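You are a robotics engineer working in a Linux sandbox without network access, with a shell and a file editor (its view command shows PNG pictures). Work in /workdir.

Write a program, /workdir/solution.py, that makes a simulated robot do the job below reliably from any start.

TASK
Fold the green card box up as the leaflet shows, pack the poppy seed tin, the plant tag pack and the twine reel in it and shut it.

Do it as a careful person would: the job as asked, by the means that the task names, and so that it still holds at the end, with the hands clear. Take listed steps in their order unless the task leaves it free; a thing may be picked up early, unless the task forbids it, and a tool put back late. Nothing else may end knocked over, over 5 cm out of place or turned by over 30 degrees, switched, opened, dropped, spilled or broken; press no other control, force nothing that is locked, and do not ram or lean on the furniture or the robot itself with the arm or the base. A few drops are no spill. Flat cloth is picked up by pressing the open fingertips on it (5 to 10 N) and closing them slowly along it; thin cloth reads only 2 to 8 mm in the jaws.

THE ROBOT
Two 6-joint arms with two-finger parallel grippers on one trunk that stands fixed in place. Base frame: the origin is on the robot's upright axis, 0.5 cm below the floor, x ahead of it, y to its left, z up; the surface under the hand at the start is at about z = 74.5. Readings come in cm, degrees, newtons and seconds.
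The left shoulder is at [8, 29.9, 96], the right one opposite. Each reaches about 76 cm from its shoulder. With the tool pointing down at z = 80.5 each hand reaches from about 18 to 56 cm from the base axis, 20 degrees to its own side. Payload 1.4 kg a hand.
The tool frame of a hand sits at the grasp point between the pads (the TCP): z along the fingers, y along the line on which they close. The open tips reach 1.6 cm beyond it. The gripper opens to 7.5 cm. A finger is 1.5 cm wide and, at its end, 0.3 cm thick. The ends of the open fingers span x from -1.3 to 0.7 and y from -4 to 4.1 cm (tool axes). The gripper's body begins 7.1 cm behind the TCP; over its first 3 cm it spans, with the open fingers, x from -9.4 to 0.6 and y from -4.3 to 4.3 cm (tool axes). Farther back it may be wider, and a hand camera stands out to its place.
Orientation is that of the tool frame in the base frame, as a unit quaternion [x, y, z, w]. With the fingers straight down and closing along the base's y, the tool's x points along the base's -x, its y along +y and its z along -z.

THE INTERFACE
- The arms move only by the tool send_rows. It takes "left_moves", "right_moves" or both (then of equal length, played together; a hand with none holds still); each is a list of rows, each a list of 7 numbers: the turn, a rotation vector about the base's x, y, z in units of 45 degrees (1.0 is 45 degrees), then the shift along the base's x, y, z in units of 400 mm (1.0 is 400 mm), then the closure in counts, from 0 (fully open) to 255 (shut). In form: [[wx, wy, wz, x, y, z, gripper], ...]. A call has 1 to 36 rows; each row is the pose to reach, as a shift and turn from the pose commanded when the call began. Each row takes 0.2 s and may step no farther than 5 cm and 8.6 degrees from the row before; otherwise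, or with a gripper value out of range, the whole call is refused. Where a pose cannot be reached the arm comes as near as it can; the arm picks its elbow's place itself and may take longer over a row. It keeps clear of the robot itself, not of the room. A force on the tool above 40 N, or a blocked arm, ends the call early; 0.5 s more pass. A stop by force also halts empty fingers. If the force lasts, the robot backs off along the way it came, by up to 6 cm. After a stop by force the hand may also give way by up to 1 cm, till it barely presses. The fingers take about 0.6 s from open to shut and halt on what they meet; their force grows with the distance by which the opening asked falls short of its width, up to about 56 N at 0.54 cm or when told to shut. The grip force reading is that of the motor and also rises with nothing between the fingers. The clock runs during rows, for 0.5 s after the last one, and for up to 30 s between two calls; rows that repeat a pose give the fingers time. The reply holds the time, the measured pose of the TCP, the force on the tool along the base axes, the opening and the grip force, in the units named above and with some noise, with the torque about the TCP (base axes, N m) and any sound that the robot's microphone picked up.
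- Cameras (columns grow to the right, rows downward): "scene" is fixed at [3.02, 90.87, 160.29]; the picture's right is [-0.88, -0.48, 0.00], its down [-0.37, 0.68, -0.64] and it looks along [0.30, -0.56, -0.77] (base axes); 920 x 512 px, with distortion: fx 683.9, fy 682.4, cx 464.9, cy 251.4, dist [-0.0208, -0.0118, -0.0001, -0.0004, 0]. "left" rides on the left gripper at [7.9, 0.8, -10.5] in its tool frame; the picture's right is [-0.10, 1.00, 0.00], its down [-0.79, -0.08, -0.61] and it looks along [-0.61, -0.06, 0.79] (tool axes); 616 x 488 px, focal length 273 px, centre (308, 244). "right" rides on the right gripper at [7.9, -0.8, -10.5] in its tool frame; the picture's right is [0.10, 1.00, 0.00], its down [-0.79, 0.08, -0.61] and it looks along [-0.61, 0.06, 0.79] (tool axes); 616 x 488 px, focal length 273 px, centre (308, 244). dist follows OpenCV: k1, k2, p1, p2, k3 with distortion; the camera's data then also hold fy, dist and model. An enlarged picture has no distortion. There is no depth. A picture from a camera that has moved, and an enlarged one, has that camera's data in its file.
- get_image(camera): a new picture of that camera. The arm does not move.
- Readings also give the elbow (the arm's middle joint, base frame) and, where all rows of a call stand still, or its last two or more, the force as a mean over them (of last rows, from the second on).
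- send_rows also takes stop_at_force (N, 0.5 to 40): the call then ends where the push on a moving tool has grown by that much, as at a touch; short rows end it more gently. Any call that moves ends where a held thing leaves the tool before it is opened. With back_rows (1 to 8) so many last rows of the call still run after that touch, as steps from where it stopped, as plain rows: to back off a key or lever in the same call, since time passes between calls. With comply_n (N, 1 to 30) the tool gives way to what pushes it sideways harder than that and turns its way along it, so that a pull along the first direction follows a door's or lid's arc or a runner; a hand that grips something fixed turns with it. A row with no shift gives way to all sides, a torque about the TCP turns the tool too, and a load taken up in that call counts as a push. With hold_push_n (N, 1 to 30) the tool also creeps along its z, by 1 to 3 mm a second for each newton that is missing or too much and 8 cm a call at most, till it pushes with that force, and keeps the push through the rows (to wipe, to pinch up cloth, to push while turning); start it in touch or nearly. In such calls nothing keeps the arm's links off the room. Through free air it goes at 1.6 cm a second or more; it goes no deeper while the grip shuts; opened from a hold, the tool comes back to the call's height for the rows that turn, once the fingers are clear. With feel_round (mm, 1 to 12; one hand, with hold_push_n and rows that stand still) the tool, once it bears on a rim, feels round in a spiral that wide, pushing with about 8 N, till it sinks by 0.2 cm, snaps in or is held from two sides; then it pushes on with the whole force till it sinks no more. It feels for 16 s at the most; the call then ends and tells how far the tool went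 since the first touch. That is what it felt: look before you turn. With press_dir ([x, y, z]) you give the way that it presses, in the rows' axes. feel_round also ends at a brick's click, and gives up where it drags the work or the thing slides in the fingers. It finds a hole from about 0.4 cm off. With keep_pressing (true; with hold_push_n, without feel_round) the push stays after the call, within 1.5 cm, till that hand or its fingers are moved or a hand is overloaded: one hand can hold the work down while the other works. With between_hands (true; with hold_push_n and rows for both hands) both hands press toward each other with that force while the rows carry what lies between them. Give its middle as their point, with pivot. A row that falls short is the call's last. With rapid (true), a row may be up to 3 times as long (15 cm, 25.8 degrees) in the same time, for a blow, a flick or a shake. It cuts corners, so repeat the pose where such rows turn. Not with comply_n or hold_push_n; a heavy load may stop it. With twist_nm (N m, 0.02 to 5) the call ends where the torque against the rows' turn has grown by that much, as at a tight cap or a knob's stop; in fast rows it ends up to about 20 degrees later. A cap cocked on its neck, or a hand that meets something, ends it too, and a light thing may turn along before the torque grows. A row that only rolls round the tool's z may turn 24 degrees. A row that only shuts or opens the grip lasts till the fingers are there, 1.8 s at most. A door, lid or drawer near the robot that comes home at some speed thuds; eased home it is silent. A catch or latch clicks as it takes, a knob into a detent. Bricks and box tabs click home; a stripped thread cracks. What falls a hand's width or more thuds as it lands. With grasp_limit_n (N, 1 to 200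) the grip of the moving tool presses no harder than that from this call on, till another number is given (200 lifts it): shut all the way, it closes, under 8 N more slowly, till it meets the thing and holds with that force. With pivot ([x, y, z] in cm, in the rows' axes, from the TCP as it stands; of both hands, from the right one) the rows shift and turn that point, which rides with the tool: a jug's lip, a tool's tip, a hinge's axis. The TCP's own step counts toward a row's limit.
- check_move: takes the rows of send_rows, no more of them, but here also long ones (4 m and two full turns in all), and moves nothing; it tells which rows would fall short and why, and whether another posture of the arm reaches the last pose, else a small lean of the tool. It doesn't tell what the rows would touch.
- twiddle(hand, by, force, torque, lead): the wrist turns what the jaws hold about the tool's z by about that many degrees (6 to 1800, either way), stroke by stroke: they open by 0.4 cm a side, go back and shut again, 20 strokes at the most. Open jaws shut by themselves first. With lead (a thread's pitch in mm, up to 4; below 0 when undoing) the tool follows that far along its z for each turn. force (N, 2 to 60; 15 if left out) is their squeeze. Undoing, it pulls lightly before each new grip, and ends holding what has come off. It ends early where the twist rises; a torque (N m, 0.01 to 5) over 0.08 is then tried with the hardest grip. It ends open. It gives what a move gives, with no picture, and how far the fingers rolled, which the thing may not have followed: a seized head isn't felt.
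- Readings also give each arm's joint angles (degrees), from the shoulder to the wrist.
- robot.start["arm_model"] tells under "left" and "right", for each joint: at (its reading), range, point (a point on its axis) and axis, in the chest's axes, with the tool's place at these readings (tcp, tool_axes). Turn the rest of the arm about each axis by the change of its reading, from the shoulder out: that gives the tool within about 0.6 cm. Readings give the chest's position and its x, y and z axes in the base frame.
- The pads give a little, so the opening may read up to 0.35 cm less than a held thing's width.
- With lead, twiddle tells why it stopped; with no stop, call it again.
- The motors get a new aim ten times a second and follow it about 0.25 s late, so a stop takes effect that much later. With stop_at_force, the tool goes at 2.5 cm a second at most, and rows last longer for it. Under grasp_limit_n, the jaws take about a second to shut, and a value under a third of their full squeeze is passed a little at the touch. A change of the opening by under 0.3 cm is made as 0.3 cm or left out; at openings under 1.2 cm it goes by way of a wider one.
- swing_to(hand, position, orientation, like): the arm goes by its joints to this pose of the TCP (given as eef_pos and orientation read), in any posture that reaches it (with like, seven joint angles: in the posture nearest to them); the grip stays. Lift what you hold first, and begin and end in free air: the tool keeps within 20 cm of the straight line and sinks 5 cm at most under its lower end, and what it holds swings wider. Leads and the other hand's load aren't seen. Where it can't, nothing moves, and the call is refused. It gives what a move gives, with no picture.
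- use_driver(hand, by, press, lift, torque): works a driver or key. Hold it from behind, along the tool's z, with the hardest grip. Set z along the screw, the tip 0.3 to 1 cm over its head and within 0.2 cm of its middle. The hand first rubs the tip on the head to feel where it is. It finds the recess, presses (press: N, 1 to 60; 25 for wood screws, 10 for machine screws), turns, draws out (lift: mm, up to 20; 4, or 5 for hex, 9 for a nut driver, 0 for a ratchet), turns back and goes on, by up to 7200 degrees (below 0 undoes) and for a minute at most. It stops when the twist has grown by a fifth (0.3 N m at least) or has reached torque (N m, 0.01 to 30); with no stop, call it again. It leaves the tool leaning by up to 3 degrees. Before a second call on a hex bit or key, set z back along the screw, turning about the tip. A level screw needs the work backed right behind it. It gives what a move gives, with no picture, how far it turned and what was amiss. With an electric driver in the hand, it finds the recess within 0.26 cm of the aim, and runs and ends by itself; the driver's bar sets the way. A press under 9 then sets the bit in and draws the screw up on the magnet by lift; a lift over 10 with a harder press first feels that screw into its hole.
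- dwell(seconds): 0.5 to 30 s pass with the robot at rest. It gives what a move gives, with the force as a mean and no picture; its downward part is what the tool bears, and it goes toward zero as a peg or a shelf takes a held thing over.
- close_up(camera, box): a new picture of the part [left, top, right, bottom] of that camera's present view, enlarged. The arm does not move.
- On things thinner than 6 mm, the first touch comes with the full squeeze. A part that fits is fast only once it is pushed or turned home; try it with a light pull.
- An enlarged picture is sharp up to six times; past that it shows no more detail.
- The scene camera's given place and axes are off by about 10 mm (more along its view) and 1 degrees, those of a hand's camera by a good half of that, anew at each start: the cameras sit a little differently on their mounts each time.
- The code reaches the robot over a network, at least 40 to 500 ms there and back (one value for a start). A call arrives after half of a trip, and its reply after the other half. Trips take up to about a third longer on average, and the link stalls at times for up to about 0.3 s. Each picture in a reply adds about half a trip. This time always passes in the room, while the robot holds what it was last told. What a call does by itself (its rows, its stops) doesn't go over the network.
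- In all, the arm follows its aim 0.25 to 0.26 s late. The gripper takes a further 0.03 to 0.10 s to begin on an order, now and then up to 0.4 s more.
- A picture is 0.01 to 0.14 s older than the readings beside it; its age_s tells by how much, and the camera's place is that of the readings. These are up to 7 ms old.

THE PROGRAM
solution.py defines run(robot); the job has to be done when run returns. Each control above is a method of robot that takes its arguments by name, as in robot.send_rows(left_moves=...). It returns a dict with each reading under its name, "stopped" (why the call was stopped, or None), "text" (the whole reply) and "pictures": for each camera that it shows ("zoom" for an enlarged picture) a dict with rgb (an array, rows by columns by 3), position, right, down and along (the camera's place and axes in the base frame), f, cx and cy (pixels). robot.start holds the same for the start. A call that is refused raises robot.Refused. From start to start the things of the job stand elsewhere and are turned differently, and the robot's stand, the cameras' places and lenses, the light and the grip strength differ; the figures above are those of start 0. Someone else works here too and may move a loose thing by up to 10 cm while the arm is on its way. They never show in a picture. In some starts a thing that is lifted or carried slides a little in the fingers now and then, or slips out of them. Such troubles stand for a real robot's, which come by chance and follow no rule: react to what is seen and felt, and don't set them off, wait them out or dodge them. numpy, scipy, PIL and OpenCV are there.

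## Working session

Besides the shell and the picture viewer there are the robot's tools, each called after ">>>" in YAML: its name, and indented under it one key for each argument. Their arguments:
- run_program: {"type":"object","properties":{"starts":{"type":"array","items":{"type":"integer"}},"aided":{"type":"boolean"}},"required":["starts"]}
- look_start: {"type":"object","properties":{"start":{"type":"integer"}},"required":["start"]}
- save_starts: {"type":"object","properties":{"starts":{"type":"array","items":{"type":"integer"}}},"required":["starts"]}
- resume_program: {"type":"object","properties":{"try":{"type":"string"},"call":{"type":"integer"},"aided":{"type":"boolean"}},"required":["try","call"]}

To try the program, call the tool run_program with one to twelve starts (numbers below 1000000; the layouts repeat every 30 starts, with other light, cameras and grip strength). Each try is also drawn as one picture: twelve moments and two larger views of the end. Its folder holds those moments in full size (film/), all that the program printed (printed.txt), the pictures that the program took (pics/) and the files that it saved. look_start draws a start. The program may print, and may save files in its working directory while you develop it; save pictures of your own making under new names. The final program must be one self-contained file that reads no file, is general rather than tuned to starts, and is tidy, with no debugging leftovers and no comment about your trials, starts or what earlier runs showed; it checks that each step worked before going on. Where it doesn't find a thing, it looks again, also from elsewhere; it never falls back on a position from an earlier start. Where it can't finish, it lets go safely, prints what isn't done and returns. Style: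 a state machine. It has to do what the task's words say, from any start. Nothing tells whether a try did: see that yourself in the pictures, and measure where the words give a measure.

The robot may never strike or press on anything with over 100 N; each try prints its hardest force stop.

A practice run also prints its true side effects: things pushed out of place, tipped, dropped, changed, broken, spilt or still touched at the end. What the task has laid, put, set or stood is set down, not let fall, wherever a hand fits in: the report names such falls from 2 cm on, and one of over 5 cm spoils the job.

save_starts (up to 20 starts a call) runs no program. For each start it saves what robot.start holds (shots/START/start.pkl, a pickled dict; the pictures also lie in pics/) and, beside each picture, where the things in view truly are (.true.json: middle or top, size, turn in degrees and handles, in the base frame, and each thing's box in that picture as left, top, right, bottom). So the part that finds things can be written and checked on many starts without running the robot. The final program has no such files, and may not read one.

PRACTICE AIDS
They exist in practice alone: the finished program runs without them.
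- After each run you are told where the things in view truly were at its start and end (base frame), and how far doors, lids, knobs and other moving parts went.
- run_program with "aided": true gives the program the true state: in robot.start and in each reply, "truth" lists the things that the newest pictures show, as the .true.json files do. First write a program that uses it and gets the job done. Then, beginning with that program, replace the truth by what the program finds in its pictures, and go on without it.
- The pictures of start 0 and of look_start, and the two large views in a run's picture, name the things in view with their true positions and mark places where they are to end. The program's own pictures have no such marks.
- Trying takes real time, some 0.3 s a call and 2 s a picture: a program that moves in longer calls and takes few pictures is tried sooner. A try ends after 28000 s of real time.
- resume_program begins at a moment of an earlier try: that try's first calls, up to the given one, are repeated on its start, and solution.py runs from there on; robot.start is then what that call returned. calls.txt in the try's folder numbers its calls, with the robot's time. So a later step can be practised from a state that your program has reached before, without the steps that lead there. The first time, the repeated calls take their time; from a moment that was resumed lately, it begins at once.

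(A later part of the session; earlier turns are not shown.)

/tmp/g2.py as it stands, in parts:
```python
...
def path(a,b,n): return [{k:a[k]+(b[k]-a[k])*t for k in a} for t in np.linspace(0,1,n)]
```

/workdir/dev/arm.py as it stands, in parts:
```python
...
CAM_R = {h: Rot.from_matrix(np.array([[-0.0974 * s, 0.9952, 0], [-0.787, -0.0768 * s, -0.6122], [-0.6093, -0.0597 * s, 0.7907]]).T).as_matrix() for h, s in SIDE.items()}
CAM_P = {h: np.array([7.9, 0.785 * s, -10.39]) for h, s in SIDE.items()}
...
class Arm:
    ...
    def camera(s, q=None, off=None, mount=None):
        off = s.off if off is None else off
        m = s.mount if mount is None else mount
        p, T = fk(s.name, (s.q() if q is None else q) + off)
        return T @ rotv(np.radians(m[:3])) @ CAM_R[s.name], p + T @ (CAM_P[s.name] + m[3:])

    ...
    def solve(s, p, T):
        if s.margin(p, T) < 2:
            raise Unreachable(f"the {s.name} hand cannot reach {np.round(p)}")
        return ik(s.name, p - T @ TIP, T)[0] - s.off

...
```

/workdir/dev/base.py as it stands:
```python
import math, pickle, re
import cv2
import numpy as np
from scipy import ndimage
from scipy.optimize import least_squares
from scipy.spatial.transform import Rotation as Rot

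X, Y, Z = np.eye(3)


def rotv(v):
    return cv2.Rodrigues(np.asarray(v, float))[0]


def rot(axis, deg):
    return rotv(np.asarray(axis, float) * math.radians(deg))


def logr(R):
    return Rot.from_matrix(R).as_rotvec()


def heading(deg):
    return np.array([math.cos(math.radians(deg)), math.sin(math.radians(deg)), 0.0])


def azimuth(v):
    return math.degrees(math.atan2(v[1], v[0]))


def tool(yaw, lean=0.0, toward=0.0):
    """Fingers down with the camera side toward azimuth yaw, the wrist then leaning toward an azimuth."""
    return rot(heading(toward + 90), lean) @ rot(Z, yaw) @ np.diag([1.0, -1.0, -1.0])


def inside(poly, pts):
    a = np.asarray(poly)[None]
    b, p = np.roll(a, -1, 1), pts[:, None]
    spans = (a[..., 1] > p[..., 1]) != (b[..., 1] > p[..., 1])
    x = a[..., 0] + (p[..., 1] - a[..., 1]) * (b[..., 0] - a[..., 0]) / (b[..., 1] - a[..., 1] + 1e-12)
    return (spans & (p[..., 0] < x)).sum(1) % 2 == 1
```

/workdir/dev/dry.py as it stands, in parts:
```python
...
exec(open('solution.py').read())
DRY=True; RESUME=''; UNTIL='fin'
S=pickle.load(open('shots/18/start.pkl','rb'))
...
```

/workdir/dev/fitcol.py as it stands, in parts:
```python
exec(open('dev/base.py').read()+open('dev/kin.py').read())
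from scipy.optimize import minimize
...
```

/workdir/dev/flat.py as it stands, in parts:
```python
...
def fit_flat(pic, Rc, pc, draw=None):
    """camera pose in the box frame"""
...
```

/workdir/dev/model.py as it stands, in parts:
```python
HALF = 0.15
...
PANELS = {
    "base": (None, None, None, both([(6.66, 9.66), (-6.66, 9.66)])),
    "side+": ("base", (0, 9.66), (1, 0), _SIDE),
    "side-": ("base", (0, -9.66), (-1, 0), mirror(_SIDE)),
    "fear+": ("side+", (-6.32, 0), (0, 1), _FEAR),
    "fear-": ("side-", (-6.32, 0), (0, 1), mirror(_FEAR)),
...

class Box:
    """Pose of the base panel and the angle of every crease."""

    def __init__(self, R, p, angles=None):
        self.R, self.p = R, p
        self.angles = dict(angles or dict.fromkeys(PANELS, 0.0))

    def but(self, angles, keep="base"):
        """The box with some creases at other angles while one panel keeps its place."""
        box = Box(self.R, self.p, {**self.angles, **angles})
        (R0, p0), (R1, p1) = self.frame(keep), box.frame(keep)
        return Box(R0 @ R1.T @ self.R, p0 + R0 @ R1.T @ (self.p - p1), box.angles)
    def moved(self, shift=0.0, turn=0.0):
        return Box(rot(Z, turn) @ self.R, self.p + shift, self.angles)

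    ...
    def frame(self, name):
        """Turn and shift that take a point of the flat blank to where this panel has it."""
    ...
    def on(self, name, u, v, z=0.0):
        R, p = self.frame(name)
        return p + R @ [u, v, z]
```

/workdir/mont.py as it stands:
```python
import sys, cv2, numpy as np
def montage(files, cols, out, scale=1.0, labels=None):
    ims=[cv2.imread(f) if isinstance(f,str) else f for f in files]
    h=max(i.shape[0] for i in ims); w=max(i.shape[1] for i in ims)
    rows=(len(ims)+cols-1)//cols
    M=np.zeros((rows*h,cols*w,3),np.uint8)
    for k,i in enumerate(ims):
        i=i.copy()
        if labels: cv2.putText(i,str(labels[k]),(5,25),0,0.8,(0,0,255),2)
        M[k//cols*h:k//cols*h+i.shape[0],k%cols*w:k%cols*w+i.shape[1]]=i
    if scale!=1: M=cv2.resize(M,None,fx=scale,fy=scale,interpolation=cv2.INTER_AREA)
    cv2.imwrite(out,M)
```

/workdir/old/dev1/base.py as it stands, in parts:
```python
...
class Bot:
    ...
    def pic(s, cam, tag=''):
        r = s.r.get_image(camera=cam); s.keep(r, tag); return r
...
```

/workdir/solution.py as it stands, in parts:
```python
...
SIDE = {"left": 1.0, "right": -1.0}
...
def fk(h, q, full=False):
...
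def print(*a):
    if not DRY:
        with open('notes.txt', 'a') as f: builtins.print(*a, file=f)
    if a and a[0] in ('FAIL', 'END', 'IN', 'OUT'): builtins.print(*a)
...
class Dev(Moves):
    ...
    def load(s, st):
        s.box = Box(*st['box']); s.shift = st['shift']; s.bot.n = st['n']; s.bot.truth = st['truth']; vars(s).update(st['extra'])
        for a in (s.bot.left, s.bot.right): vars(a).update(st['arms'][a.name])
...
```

```bash
cd /workdir && sed -i "s/^DRY=True; RESUME/print=builtins.print; DRY=True; RESUME/" dev/dry.py && python3 - <<'E'
import pickle,numpy as np
np.set_printoptions(suppress=True,linewidth=200,precision=1)
exec(open('solution.py').read()); print=builtins.print
for r in ('064_start0','064_start9','064_start15','064_start26'):
  L=pickle.load(open('runs/%s/log.pkl'%r,'rb'))
  for h in SIDE:
    E=[];W=[];G=[];N=[];prev=None;way=np.zeros(6)
    for l in L[:-1]:
        a=l[5][h]
        if prev is not None and np.abs(a['aim']-prev).max()>1:
            p,T=fk(h,a['aim'])
            if p[2]>82 and l[2] not in('close','front_up','back_up','wing_r','wing_l','tuck','front_roll'): E.append(a['q']-a['aim']); G.append(fk(h,a['q'])[0]-p); N.append(l[0])
        prev=a['aim']
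    E=np.array(E);G=np.array(G); k=len(E)//2
    print(r[4:],h[0],len(E),'mean',E.mean(0),'sd',E.std(0),'xyz',G[:k].mean(0),G[k:].mean(0),G.std(0))
import glob
P=np.array([[*(p:=pickle.load(open(f,'rb'))['pictures']['scene'])['position'],p['f']] for f in glob.glob('shots/*/start.pkl')]); print(P.min(0),P.max(0))
E
for y in 8 13 22; do echo == $y; python3 dev/dry.py 41 $y 0 | sed -n '1,12p' | python3 -c "
import sys,re
for l in sys.stdin:
    w=l.split()
    if w[0]=='FAIL': print(l.strip()); continue
    print(w[0],' '.join(a+' '+b for a,b in zip(w[1::2],w[2::2]) if not re.match(r'[lr]\.finger/(?!goods)',a) and a!='-far'))"; done
```

```text
start0 l 7 mean [ 11.    4.1   7.3 -16.4   0.3  19.1] sd [19.3 14.4 23.6 23.5 20.8 46.3] xyz [-1.3  0.5 -2.3] [  3.4 -12.7  -7.1] [5.3 8.6 4.9]
start0 r 8 mean [ 2.   3.7 -0.2 -6.  -2.5  6.5] sd [10.6 20.  20.8 17.7 19.8 35.8] xyz [-4.3 -6.2  2.5] [ 2.9 11.2 -7.5] [6.5 9.2 6.6]
start9 l 7 mean [ 10.    4.    7.1 -15.9  -0.1  18. ] sd [17.9 14.9 25.5 24.6 20.4 45.7] xyz [-1.3  0.8 -2.4] [  1.4 -13.   -7.1] [5.3 8.6 5. ]
start9 r 8 mean [ 1.7  4.2 -1.3 -5.1 -2.3  5. ] sd [11.2 20.8 23.  26.6 19.2 35.2] xyz [-4.8 -6.2  4.1] [ 4.2 10.7 -7.8] [6.7 9.1 7.7]
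start15 l 10 mean [ 18.2  11.7  -0.3 -15.5   2.   25.9] sd [20.5 19.3 27.1 22.2 17.3 40.7] xyz [ 0.2 -3.8 -2.4] [  3.8 -20.5 -12.1] [ 6.  11.6  5.7]
start15 r 14 mean [  2.    8.2  -0.6 -11.5   0.6  -1.9] sd [23.8 18.5 18.7 21.1 18.2 36.8] xyz [-0.4 -4.8 -0.6] [ 2.2 10.9 -9.2] [ 5.2 16.4  6.5]
start26 l 7 mean [ 10.8   7.1   3.  -14.9   1.4  18.9] sd [19.2 13.  20.9 20.7 21.8 45.9] xyz [-1.4  0.7 -2.4] [  3.1 -12.9  -7. ] [5.4 8.6 4.8]
start26 r 8 mean [ 1.5  3.7 -0.8 -4.7 -2.7  5.5] sd [11.6 19.  14.9 19.1 20.6 36. ] xyz [-3.7 -6.8  3.8] [ 3.  11.3 -7.5] [6.1 9.6 7.6]
[-13.1 -72.1 138.1 538.8] [ 42.2 142.8 222.6 686.2]
== 8
place ikl 14.2 ikr 16.2
cal ikl 27.2
right_side ikl 27.2 ikr 29.2 r.finger/goods -0.3 r.body/goods 1.6
left_side ikr 31.7 ikl 27.2 r.body/side- 0.8
left_fear ikl 37.7 r.body/side- 0.8
right_fear ikl 27.2 r.body/side- 0.8 ikr 29.8
front_up ikr 30.8 ikl 15.7 l.g/plate 2.4
front_roll ikl 15.7 ikr 31.7 r.body/plate 3.3 r.arm/plate 1.3 r.g/plate 1.3
front_lock ikr 31.7 Lcam/Rfinger 1.4 ghost/real 1.4 Lcam/Rbody 1.6 ghost/ghost 1.5 r.g/plate 2.6 ikl 29.8
end ikr 11.2 ikl 9.1
left_bear ikl 13.0 ikr 11.2
right_bear ikl 18.5 ikr 14.7
== 13
place ikl 14.2 ikr 16.2
cal ikl 24.5
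right_side ikl 24.5 ikr 27.7 r.finger/goods -0.3 r.body/goods 1.6
left_side ikr 31.1 ikl 24.5 r.body/side- 0.8
left_fear ikl 31.8 r.body/side- 0.8
right_fear ikl 24.5 r.body/side- 0.8 ikr 25.4
front_up ikr 26.1 ikl 15.8 l.g/plate 2.3 -q3 -157.6
front_roll ikl 15.8 ikr 31.1 r.body/plate 3.3 r.arm/plate 1.6 r.g/plate 1.6
front_lock ikr 31.1 Lcam/Rfinger 1.4 ghost/real 1.4 Lcam/Rbody 1.6 ghost/ghost 1.3 r.g/plate 2.9 ikl 34.0
end ikr 11.2 ikl 19.0
left_bear ikl 20.4 ikr 11.2
right_bear ikl 20.2 ikr 21.0
== 22
place ikl 14.2 ikr 16.2
cal ikl 18.2
right_side ikl 18.2 ikr 19.8 r.finger/goods -0.3 r.body/goods 1.6
left_side ikr 7.2 ikl 17.8 r.body/side- 0.7 r.body/bear- 1.4 r.g/plate 2.3
left_fear ikl 17.2 r.body/side- 0.7 r.body/bear- 1.4
right_fear ikl 18.2 r.body/side- 0.7 r.body/bear- 1.4 ikr 8.0
front_up ikr 19.5 ikl 14.1 l.g/plate 2.4 -q3 -157.4
front_roll ikl 14.1 ikr 26.1 r.body/plate 3.3 r.arm/plate 1.9 r.g/plate 1.9
front_lock ikr 21.7 Lcam/Rfinger 1.4 ghost/real 1.4 ghost/ghost 0.7 Lcam/Rbody 1.6 r.g/plate 2.6 ikl 38.6 Larm/Rarm 1.9
end ikr 11.2 ikl 27.5
left_bear ikl 20.5 ikr 11.2
right_bear ikl 20.2 ikr 15.7
```

```bash
cd /workdir && python3 - <<'E'
import pickle,numpy as np
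np.set_printoptions(suppress=True,linewidth=200,precision=1)
exec(open('solution.py').read()); print=builtins.print
for r in ('064_start0','064_start9','064_start15','064_start26'):
  L=pickle.load(open('runs/%s/log.pkl'%r,'rb'))
  for h in SIDE:
    E=[];G=[];prev=None
    for l,l2 in zip(L[:-1],L[1:]):
        a=l[5][h]
        if np.abs(a['aim']-a['q']).max()>3: continue
        if prev is not None and np.abs(a['aim']-prev).max()>1:
            p,T=fk(h,a['aim'])
            if p[2]>80 and l[2] not in('close','front_up','back_up','wing_r','wing_l','tuck','front_roll'): E.append(a['q']-a['aim']); G.append(fk(h,a['q'])[0]-p)
        prev=a['aim']
    E=np.array(E);G=np.array(G); k=len(E)//2
    print(r[4:],h[0],len(E),'mean',E.mean(0),'sd',E.std(0),'xyz',G[:k].mean(0),G[k:].mean(0),G.std(0))
print(' '.join('%d:%s'%(i,np.round([*(p:=pickle.load(open('shots/%d/start.pkl'%i,'rb'))['pictures']['scene'])['position']]).astype(int)) for i in range(40)))
E
```

```text
start0 l 7 mean [ 0.1 -0.1  0.5 -0.1  0.1 -0.1] sd [0.2 0.2 0.2 0.2 0.1 0.2] xyz [-0.2  0.1 -0.1] [-0.2 -0.1 -0.1] [0.2 0.1 0.1]
start0 r 8 mean [-0.   0.   0.4 -0.3  0.1  0. ] sd [0.1 0.4 0.8 0.5 0.2 0.3] xyz [-0.  -0.  -0.1] [-0.  -0.1 -0.2] [0.1 0.2 0.2]
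start9 l 7 mean [-0.1 -0.   0.3  0.1  0.1 -0.2] sd [0.2 0.2 0.3 0.2 0.3 0.2] xyz [-0.1  0.1 -0.1] [-0.2  0.  -0.1] [0.1 0.2 0.1]
start9 r 8 mean [ 0.1  0.   0.6 -0.1  0.  -0. ] sd [0.1 0.4 0.7 0.3 0.2 0.2] xyz [-0.2 -0.2 -0.3] [-0.2 -0.  -0.2] [0.2 0.2 0.4]
start15 l 10 mean [-0.1 -0.1  0.5 -0.2  0.1 -0.1] sd [0.1 0.2 0.7 0.4 0.3 0.2] xyz [-0.2  0.2 -0.1] [-0.2  0.  -0.2] [0.3 0.1 0.2]
start15 r 10 mean [-0.   0.2  0.   0.1  0.  -0.2] sd [0.1 0.3 0.4 0.4 0.2 0.1] xyz [-0.1 -0.1 -0.1] [-0.  -0.1 -0.2] [0.1 0.1 0.2]
start26 l 7 mean [ 0.1 -0.   0.4 -0.2  0.1  0.2] sd [0.2 0.3 0.3 0.3 0.2 0.2] xyz [-0.2  0.1 -0.1] [-0.2 -0.  -0.2] [0.1 0.1 0.2]
start26 r 8 mean [ 0.1  0.2  0.2 -0.   0.1  0. ] sd [0.2 0.2 0.4 0.4 0.3 0.1] xyz [-0.2  0.  -0.1] [-0.1 -0.1 -0.3] [0.1 0.1 0.2]
0:[  3  91 160] 1:[ 23  34 183] 2:[-10  91 138] 3:[ -7 130 164] 4:[ -3  92 159] 5:[ 17  42 191] 6:[ 11  84 164] 7:[ 14 111 195] 8:[ 25 143 159] 9:[  7  45 179] 10:[ -7  82 151] 11:[  1  83 152] 12:[ 11  30 181] 13:[ 17  45 186] 14:[ 16  22 183] 15:[  4  55 220] 16:[ 20 105 193] 17:[ 12 102 147] 18:[  9  10 219] 19:[-13 110 194] 20:[  5  93 149] 21:[ 12  45 181] 22:[ 13  39 181] 23:[  7 122 174] 24:[ 21  38 190] 25:[  4  53 181] 26:[ 13  43 179] 27:[ 24  23 185] 28:[ 19  88 148] 29:[ -3  86 147] 30:[ 17 105 150] 31:[ 42 -72 159] 32:[  5  75 164] 33:[ 22  51 184] 34:[  2  97 205] 35:[ 18 -28 223] 36:[  3  98 147] 37:[ 34 106 151] 38:[ 15  46 192] 39:[ -7  78 160]
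```

```bash
cd /workdir && python3 - <<'E'
import json,cv2,numpy as np,pickle
from mont import montage
ims=[];sz={}
for st in range(40):
    best=None
    for cam in ('right','scene'):
        T={t['name']:t for t in json.load(open(f'shots/{st}/pics/000_{cam}.true.json'))['things']}
        G=[T[n] for n in ('poppy seed tin','plant tag pack','twine reel') if n in T]
        for t in G: sz.setdefault(t['name'],{})[st]=(t['size'],t.get('tilt'))
        if len(G)==3 and cam=='scene':
            k=[k for k in G[0] if 'box' in k][0]; B=np.array([g[k] for g in G]); c=(B[:,:2].min(0)+B[:,2:].max(0))/2; r=(B[:,2:].max(0)-B[:,:2].min(0)).max()*.62
            im=cv2.imread(f'shots/{st}/pics/000_{cam}.png'); s=90/r
            o=cv2.warpAffine(im,np.array([[s,0,90-s*c[0]],[0,s,90-s*c[1]]]),(180,180),flags=cv2.INTER_CUBIC); cv2.putText(o,str(st),(3,16),0,.6,(255,0,0),2); ims.append(o)
montage(ims,8,'m.png')
for n,d in sz.items():
    A=np.array([v[0] for v in d.values()]); print(n,len(A),A.min(0),A.max(0),{k:v for k,v in d.items() if v[1]})
E
```

```text
Traceback (most recent call last):
  File "<stdin>", line 11, in <module>
IndexError: list index out of range
```

View /workdir/m.png

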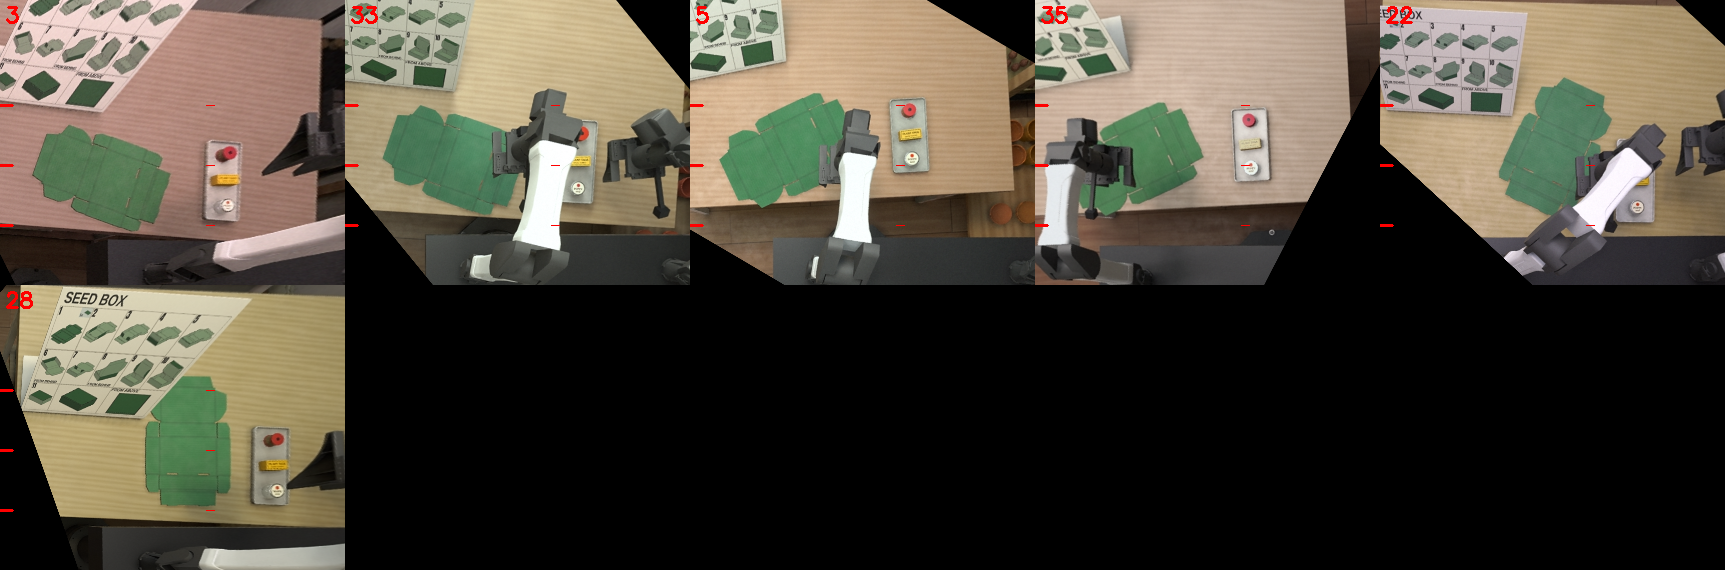

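```bash
cd /workdir && cat > /tmp/gd.py <<'E'
import json,cv2,numpy as np,pickle,sys
sys.path.insert(0,'.')
from mont import montage
ims=[];sz={}
for st in range(40):
    for cam in ('right','scene'):
        T={t['name']:t for t in json.load(open(f'shots/{st}/pics/000_{cam}.true.json'))['things']}
        G=[T[n] for n in ('poppy seed tin','plant tag pack','twine reel') if n in T]
        for t in G: sz.setdefault(t['name'],{})[st]=(t['size'],t.get('tilt'))
        if len(G)==3 and cam=='scene':
            k=[k for k in G[0] if isinstance(G[0][k],list) and len(G[0][k])==4][0]; B=np.array([g[k] for g in G]); c=(B[:,:2].min(0)+B[:,2:].max(0))/2; r=(B[:,2:].max(0)-B[:,:2].min(0)).max()*.62
            im=cv2.imread(f'shots/{st}/pics/000_{cam}.png'); s=90/r
            o=cv2.warpAffine(im,np.array([[s,0,90-s*c[0]],[0,s,90-s*c[1]]]),(180,180),flags=cv2.INTER_CUBIC); cv2.putText(o,str(st),(3,16),0,.6,(255,0,0),2); ims.append(o)
montage(ims,8,'m.png')
for n,d in sz.items():
    A=np.array([v[0] for v in d.values()]); print(n,len(A),A.min(0),A.max(0),{k:v for k,v in d.items() if v[1]})
E
python3 /tmp/gd.py
```

```text
Traceback (most recent call last):
  File "/tmp/gd.py", line 11, in <module>
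    k=[k for k in G[0] if isinstance(G[0][k],list) and len(G[0][k])==4][0]; B=np.array([g[k] for g in G]); c=(B[:,:2].min(0)+B[:,2:].max(0))/2; r=(B[:,2:].max(0)-B[:,:2].min(0)).max()*.62
      ~~~~~~~~~~~~~~~~~~~~~~~~~~~~~~~~~~~~~~~~~~~~~~~~~~~~~~~~~~~~~~~~~^^^
IndexError: list index out of range
```

View /workdir/m.png

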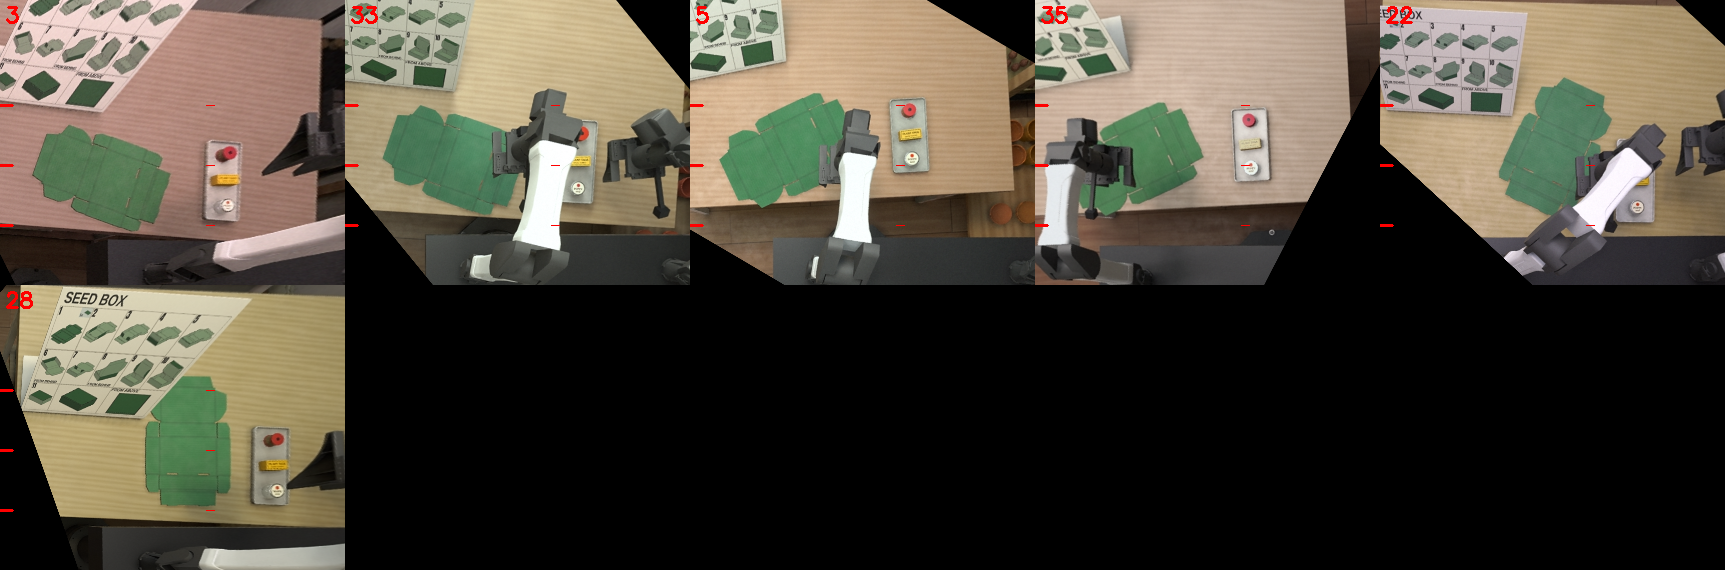

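```bash
cd /workdir && python3 - <<'E'
s=open('/tmp/gd.py').read()
a=s.index("            k=[k for k"); b=s.index("            im=cv2.imread")
s=s[:a]+"""            p=pickle.load(open(f'shots/{st}/start.pkl','rb'))['pictures'][cam]; d=np.array([p['right'],p['down'],p['along']])@(np.array(G[1]['centre'])-p['position']); c=d[:2]/d[2]*p['f']+[p['cx'],p['cy']]; r=15*p['f']/d[2]
"""+s[b:]
open('/tmp/gd.py','w').write(s)
E
python3 /tmp/gd.py
```

```text
poppy seed tin 39 [4.4 4.4 1.8] [5.2 5.2 2. ] {}
plant tag pack 40 [6.9 3.1 1.7] [8.1 3.7 1.9] {}
twine reel 40 [4.1 4.1 1.9] [4.8 4.8 2.2] {}
```

View /workdir/m.png

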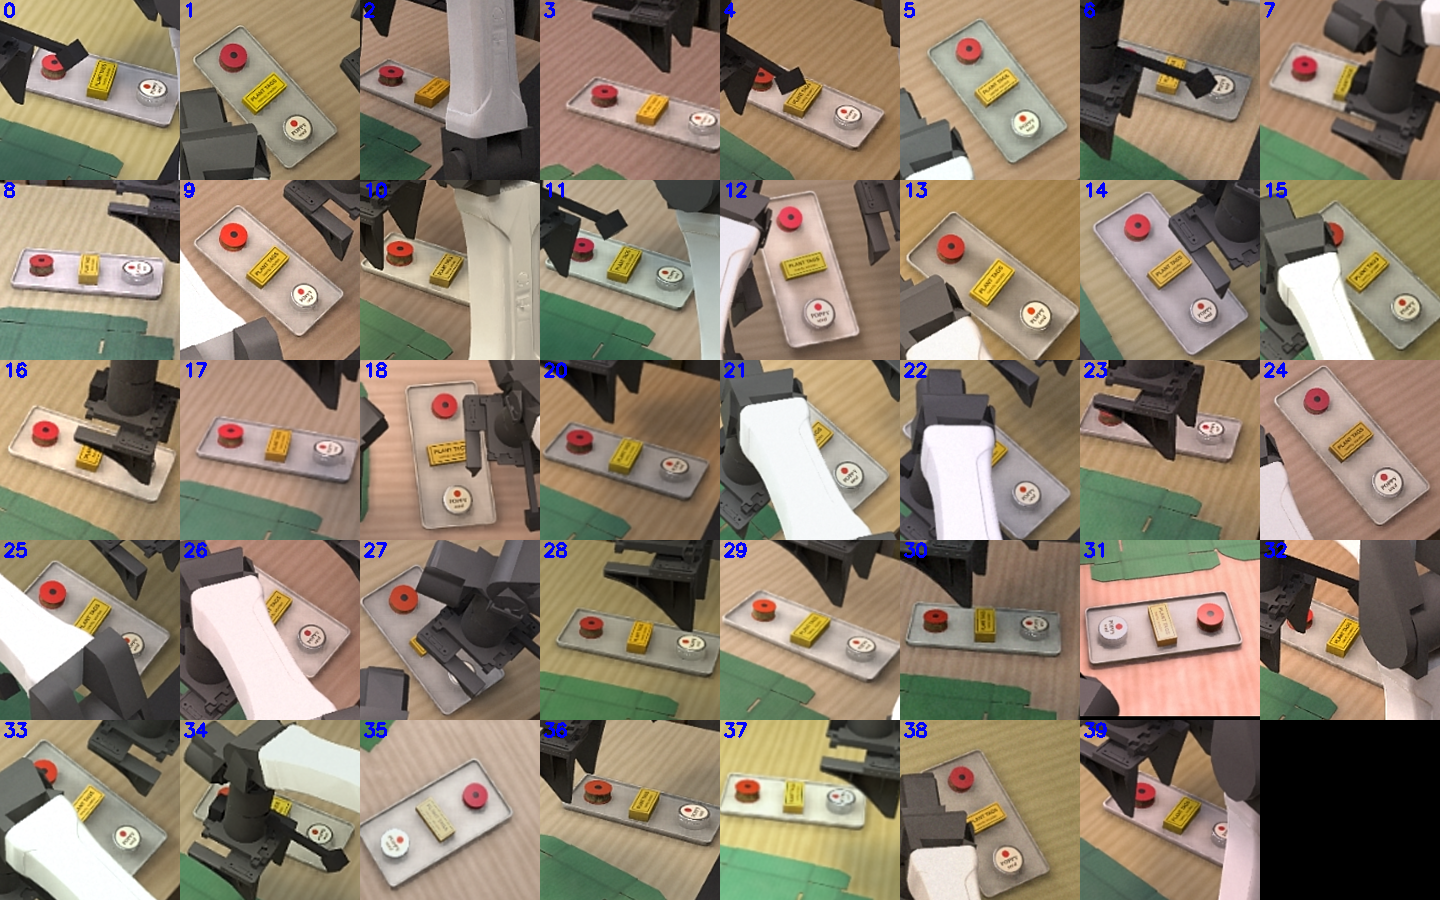

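```bash
cd /workdir && cp -r dev old/dev2 && cat > dev/see.py <<'E'
# ---------------------------------------------------------------- seeing the box

class View:
    """A picture with its camera's axes R (right, down, along) and place p."""

    def __init__(s, pic, R=None, p=None):
        s.rgb, s.f, s.centre = pic["rgb"], pic["f"], np.array([pic["cx"], pic["cy"]]) - 0.5
        s.R = np.array([pic["right"], pic["down"], pic["along"]], float).T if R is None else R
        s.p = np.array(pic["position"], float) if p is None else p
        red, green, _ = cv2.split(cv2.GaussianBlur(s.rgb.astype("f4"), (0, 0), 0.8))
        s.excess, s.light = green - red, green + red + 20

    def pixels(s, points):
        d = (points - s.p) @ s.R
        return d[..., :2] / np.maximum(d[..., 2:], 0.1) * s.f + s.centre

    def read(s, image, pixels):
        xy = np.clip(pixels, -9, 9999).astype("f4")
        return cv2.remap(image, xy[..., 0], xy[..., 1], cv2.INTER_LINEAR)

    def shows(s, pixels, border=4):
        return ((pixels > border) & (pixels < np.array(s.rgb.shape[1::-1]) - 1 - border)).all(-1)

    def nudged(s, change):
        """The same picture from a camera turned about a point 14 cm ahead (degrees) and shifted."""
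        view = copy.copy(s)
        view.R = rotv(np.radians(change[:3])) @ s.R
        view.p = s.p + 14 * (s.R[:, 2] - view.R[:, 2]) + change[3:]
        return view


def outline_samples():
    """Points along every panel's outline: panel, place, outward normal, and the crease there (-1 at a cut, -2 at a slit)."""
    rows = []
    for i, name in enumerate(NAMES):
        poly = np.array(PANELS[name][3])
        for a, b in zip(poly, np.roll(poly, -1, 0)):
            length = np.linalg.norm(b - a)
            normal, count = np.array([b[1] - a[1], a[0] - b[0]]) / length, int(length / 0.4)
            for t in (np.arange(count) + 0.5) / max(count, 1):
                p, crease = a + (b - a) * t, -1
                for j, other in enumerate(NAMES):
                    near, far = inside(PANELS[other][3], p + np.outer([0.05, 0.5], normal))
                    if near and (PANELS[name][0] == other or PANELS[other][0] == name):
                        crease = max(i, j)
                    elif (near or far) and crease == -1:
                        crease = -2
                rows.append((i, [*p, 0], [*normal, 0], crease))
    return [np.array(column) for column in zip(*rows)]


EDGE_PANEL, EDGE_POINT, EDGE_NORMAL, EDGE_CREASE = outline_samples()


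def visible_edges(box, view):
    """The outline points at which this view should show green card ending: their numbers, places, pixels and normals."""
    Rs, ps = map(np.array, zip(*[box.frame(name) for name in NAMES]))
    eyes = np.einsum("ki,kij->kj", view.p - ps, Rs)
    R, eye = Rs[EDGE_PANEL], eyes[EDGE_PANEL] - EDGE_POINT
    points = ps[EDGE_PANEL] + np.einsum("nij,nj->ni", R, EDGE_POINT + HALF * np.sign(eye[:, 2:]) * Z)
    normals = np.einsum("nij,nj->ni", R, EDGE_NORMAL)
    folds = np.array([box.angles[name] for name in NAMES] + [max(box.angles.values()), 180])[EDGE_CREASE]
    pixels = view.pixels(points)
    seen = (folds > 45) & ((EDGE_CREASE < 0) | (eye[:, 2] < 0)) & view.shows(pixels) & (np.abs(eye[:, 2]) > 0.08 * np.linalg.norm(eye, axis=1))
    for k, name in enumerate(NAMES):
        local = (points - ps[k]) @ Rs[k]
        behind = np.flatnonzero(seen & (local[:, 2] * np.sign(eyes[k, 2]) < -0.05) & (EDGE_PANEL != k))
        local = local[behind]
        seen[behind] &= ~inside(PANELS[name][3], (local + (eyes[k] - local) * local[:, 2:] / (local[:, 2:] - eyes[k, 2]))[:, :2])
    points, pixels, normals = points[seen], pixels[seen], normals[seen]
    along = view.pixels(points + 0.01 * np.cross(R[seen, :, 2], normals)) - pixels
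    out = along[:, ::-1] * [1, -1] / (np.linalg.norm(along, axis=1)[:, None] + 1e-9)
    out *= np.sign(((view.pixels(points + 0.01 * normals) - pixels) * out).sum(1))[:, None]
    return np.flatnonzero(seen), points, pixels, out


def green_ends(view, pixels, out, reach):
    """How far out from each pixel the green ends; infinite where it doesn't within reach."""
    steps = np.arange(-reach - 2.5, reach + 2.51, 0.5)
    line = pixels[:, None] + out[:, None] * steps[:, None]
    excess, light = view.read(view.excess, line), view.read(view.light, line)
    slope = excess[:, 2:-6] - excess[:, 6:-2]
    before, after, steps = excess[:, 1:-9], excess[:, 8:-2], steps[5:-5]
    ends = (slope[:, 1:-1] >= np.maximum(slope[:, :-2], slope[:, 2:])) & (slope[:, 1:-1] > 3)
    ends &= (before > 0.08 * light[:, 1:-9]) & (after < 0.65 * before) & view.shows(line[:, 5:-5])
    cost = np.where(ends, np.abs(steps) / reach + np.clip(after / (np.abs(before) + 1), 0, 1), np.inf)
    return np.where(ends.any(1), steps[cost.argmin(1)], np.inf)


def fit_box(views, box, pose=(2, 2, 0.01, 5), creases=None, camera=(0.3, 0.15), reaches=(24, 16, 10, 6, 4, 3, 3)):
    """Fit the model's outline to the views. pose, creases and camera say how far each may be off (cm, degrees).

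    Returns the box, the views with corrected cameras, and for each panel how many outline points fit and were looked for."""
    spread = np.r_[pose, [(creases or {}).get(name, 0.01) for name in NAMES], np.tile(np.repeat(camera, 3), len(views))]
    x, first = np.zeros(len(spread)), 4 + len(NAMES)

    def state():
        angles = {name: box.angles[name] + d for name, d in zip(NAMES, x[4:first])}
        return Box(rot(Z, x[3]) @ box.R, box.p + x[:3], angles), [v.nudged(c) for v, c in zip(views, x[first:].reshape(-1, 6))]
    for reach in reaches:
        now, cameras = state()
        axes, pivots = now.creases()
        rows, errors, panels = [np.zeros((0, len(x)))], [np.zeros(0)], [np.zeros(0, int)]
        for k, view in enumerate(cameras):
            index, points, pixels, out = visible_edges(now, view)
            if len(index) == 0:
                continue
            d = (points - view.p) @ view.R
            pull = np.c_[out, -(out * d[:, :2]).sum(1) / d[:, 2]] * view.f / d[:, 2:] @ view.R.T
            J = np.zeros((len(index), len(x)))
            J[:, :3], J[:, 3] = pull, np.radians(np.cross(points - now.p, pull)[:, 2])
            J[:, 4:first] = np.radians((np.cross(points[:, None] - pivots, pull[:, None]) * axes).sum(2)) * HANGS_ON[EDGE_PANEL[index]]
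            J[:, first + 6 * k:first + 6 * k + 6] = -np.c_[np.radians(np.cross(points - view.p - 14 * view.R[:, 2], pull)), pull]
            rows.append(J), errors.append(green_ends(view, pixels, out, reach)), panels.append(EDGE_PANEL[index])
        error, panel = np.concatenate(errors), np.concatenate(panels)
        J, e, step = np.vstack(rows)[np.isfinite(error)], error[np.isfinite(error)], np.zeros(len(x))
        for width in reach * np.array([1, 0.6, 0.4, 0.4]):
            weight = 1 / (1 + ((e - J @ step) / width) ** 2) ** 2 / (reach / 2) ** 2
            step = np.linalg.solve((J.T * weight) @ J + np.diag(spread ** -2.0), (J.T * weight) @ e - x / spread ** 2)
        x = x + step
    return (*state(), np.bincount(panel, np.abs(error) < 1.6, len(NAMES)), np.bincount(panel, minlength=len(NAMES)))


def search_box(views, box, turns):
    """The shift and turn on the table at which the box's silhouette covers most green."""
    cell, corner = 0.5, np.array([-15.0, -50.0])
    grid = np.stack(np.meshgrid(np.arange(240), np.arange(300)), -1) * cell + corner
    maps = []
    for view in views:
        evidence = np.where(view.excess > 0.1 * view.light, 1.0, -1.0 * (view.light > 160)).astype("f4")
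        maps.append(view.read(evidence, view.pixels(np.dstack([grid, np.full(grid.shape[:2], box.p[2])]))))
    best = -np.inf, box
    for turn in turns:
        trial, score = box.moved(turn=turn), 0
        for view, evidence in zip(views, maps):
            shape = np.zeros((141, 141), "f4")
            for name in NAMES:
                rays = np.array([trial.on(name, *c) for c in PANELS[name][3]]) - view.p
                flat = (view.p + rays * (box.p[2] - view.p[2]) / np.minimum(rays[:, 2:], -1) - box.p)[:, :2]
                cv2.fillPoly(shape, [np.round(flat / cell + 70).astype("i4")], 1)
            score = score + cv2.matchTemplate(evidence, 1.5 * shape - 0.5 * cv2.dilate(shape, np.ones((9, 9))), cv2.TM_CCORR)
        _, top, _, place = cv2.minMaxLoc(score)
        if top > best[0]:
            best = top, trial.moved(np.r_[corner + (np.array(place) + 70) * cell - box.p[:2], 0])
    return best[1]


def finger_tips(views):
    """Pixels of the two open fingertips, which stay dark in all pictures of a hand's camera."""
    bright = np.max([cv2.GaussianBlur(view.rgb.max(2).astype("f4"), (0, 0), 0.6) for view in views], 0)
    tips = []
    for left in (207, 355):
        part = cv2.resize(bright[180:260, left:left + 50], None, fx=8, fy=8, interpolation=cv2.INTER_CUBIC)
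        labels, _ = ndimage.label(part < (np.percentile(part[480:], 15) + np.median(part[:200])) / 2)
        ys, xs = np.nonzero(labels == np.bincount(labels[-8:].ravel(), minlength=2)[1:].argmax() + 1)
        tips.append([left + (xs[ys < ys.min() + 20].mean() + 0.5) / 8, 180 + (np.sort(ys)[10] + 0.5) / 8])
    return np.array(tips)

E
python3 - <<'E'
s=open('dev/base.py').read()
s=s.replace("import math, pickle, re\nimport cv2","import copy\nimport math\nimport re\n\nimport cv2")
open('dev/base.py','w').write(s)
s=open('dev/model.py').read()
s=s.replace('''}


class Box''','''}
NAMES = list(PANELS)


def chain(name):
    return [name] + chain(PANELS[name][0]) if PANELS[name][0] else []


HANGS_ON = np.array([[crease in chain(name) for crease in NAMES] for name in NAMES])


class Box''')
s=s.rstrip()+'''

    def creases(self):
        """Axis and a point of every panel's crease."""
        rows = [(self.frame(name)[0] @ [*axis, 0], self.on(name, *point)) if point else (Z, self.p) for name, (_, point, axis, _) in PANELS.items()]
        return map(np.array, zip(*rows))

'''
open('dev/model.py','w').write(s)
E
cat > dev/t1.py <<'E'
import pickle,glob,sys,time
for n in 'base kin model flat see arm'.split(): exec(open('dev/%s.py'%n).read())
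np.set_printoptions(suppress=True,linewidth=200,precision=2)
for r in ('064_start0','064_start9','064_start15','064_start26'):
    L=pickle.load(open('runs/%s/log.pkl'%r,'rb')); F=sorted(glob.glob('runs/%s/pics/*.png'%r)); G=[l for l in L if l[1]=='get_image']; D=[]
    sv=pickle.loads(pickle.load(open('runs/%s/saves.pkl'%r,'rb'))['cal']); box=Box(*sv['box'])
    for l,f in list(zip(G,[f for f in F if '/000_' not in f]))[:8]:
        h=list(l[4])[0]; pic=dict(l[4][h],rgb=cv2.imread(f)[...,::-1].copy()); p,T=fk(h,l[5][h]['q']); Rc,pc=T@CAM_R[h],p+T@CAM_P[h]
        a=fit_flat(pic,box.R.T@Rc,box.R.T@(pc-box.p)); t=time.time()
        b,(v,),good,n=fit_box([View(pic,Rc,pc)],box,(.001,)*4,None,(3,2),(40,30,20,12,8,5,3,3,3))
        Ra=box.R@a[0]; pa=box.p+box.R@a[1]
        D.append(np.r_[np.degrees(logr(v.R@Ra.T)),v.p+14*v.R[:,2]-pa-14*Ra[:,2],a[2],good.sum(),n.sum(),time.time()-t])
    print(r,np.mean(D,0),np.std(D,0))
E
python3 dev/t1.py
```

```text
064_start0 [ -0.02   0.     0.01   0.     0.     0.03 192.5  202.12 244.75   0.03] [ 0.07  0.03  0.03  0.04  0.02  0.02 14.99 22.01 24.35  0.  ]
064_start9 [  0.    -0.02  -0.01  -0.02  -0.     0.03 174.88 194.25 244.5    0.03] [ 0.08  0.04  0.02  0.02  0.02  0.03 22.21 25.73 27.24  0.  ]
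064_start15 [  0.02   0.     0.02  -0.01  -0.     0.03 179.75 194.38 238.38   0.03] [ 0.06  0.06  0.03  0.01  0.02  0.03 17.45 22.15 24.64  0.  ]
064_start26 [  0.01   0.02   0.01   0.01  -0.     0.02 185.   194.62 244.25   0.03] [ 0.06  0.03  0.03  0.01  0.01  0.02 17.57 25.14 28.03  0.  ]
```

```bash
cd /workdir && ls && ls dev && cat mk.py && cat dev/order.txt && wc -l dev/*.py
```

```text
__pycache__
dev
last.py
m.png
mk.py
mk.sh
mont.py
old
pics
rec.sh
rect.png
runs
shots
solution.py
start0
aid.py
arm.py
base.py
cal.py
cal1.py
cal2.py
cal3.py
cal4.py
clear.py
dry.py
e1.py
e2.py
fitcol.py
flat.py
job.py
kin.py
model.py
ops.py
opt.py
order.txt
rect.py
see.py
spheres.npy
t1.py
tips.py
top.py
why.py
x1.py
x2.py
"""mk.py [until] [run step]: builds solution.py for practice"""
import sys,glob,pickle
until=sys.argv[1] if len(sys.argv)>1 else 'fin'; res=''
if len(sys.argv)>3:
    d=sorted(glob.glob('runs/'+sys.argv[2]+'*'))[-1]; b=pickle.load(open(d+'/saves.pkl','rb'))[sys.argv[3]]; res=b.hex(); print('try',d.split('/')[-1],'call',pickle.loads(b)['n'])
src=''.join(open('dev/%s.py'%n).read()+'\n' for n in open('dev/order.txt').read().split())
open('solution.py','w').write(src+'\nUNTIL=%r\nRESUME=%r\n'%(until,res))
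compile(src,'solution.py','exec')
base kin model flat tips arm ops cal aid job
   69 dev/aid.py
  155 dev/arm.py
   46 dev/base.py
   33 dev/cal.py
   23 dev/cal1.py
   35 dev/cal2.py
   17 dev/cal3.py
   15 dev/cal4.py
   37 dev/clear.py
  106 dev/dry.py
   21 dev/e1.py
   44 dev/e2.py
   30 dev/fitcol.py
   66 dev/flat.py
   60 dev/job.py
   44 dev/kin.py
   74 dev/model.py
  355 dev/ops.py
   26 dev/opt.py
    3 dev/rect.py
  158 dev/see.py
   13 dev/t1.py
   13 dev/tips.py
   16 dev/top.py
   14 dev/why.py
   24 dev/x1.py
   27 dev/x2.py
 1524 total
```

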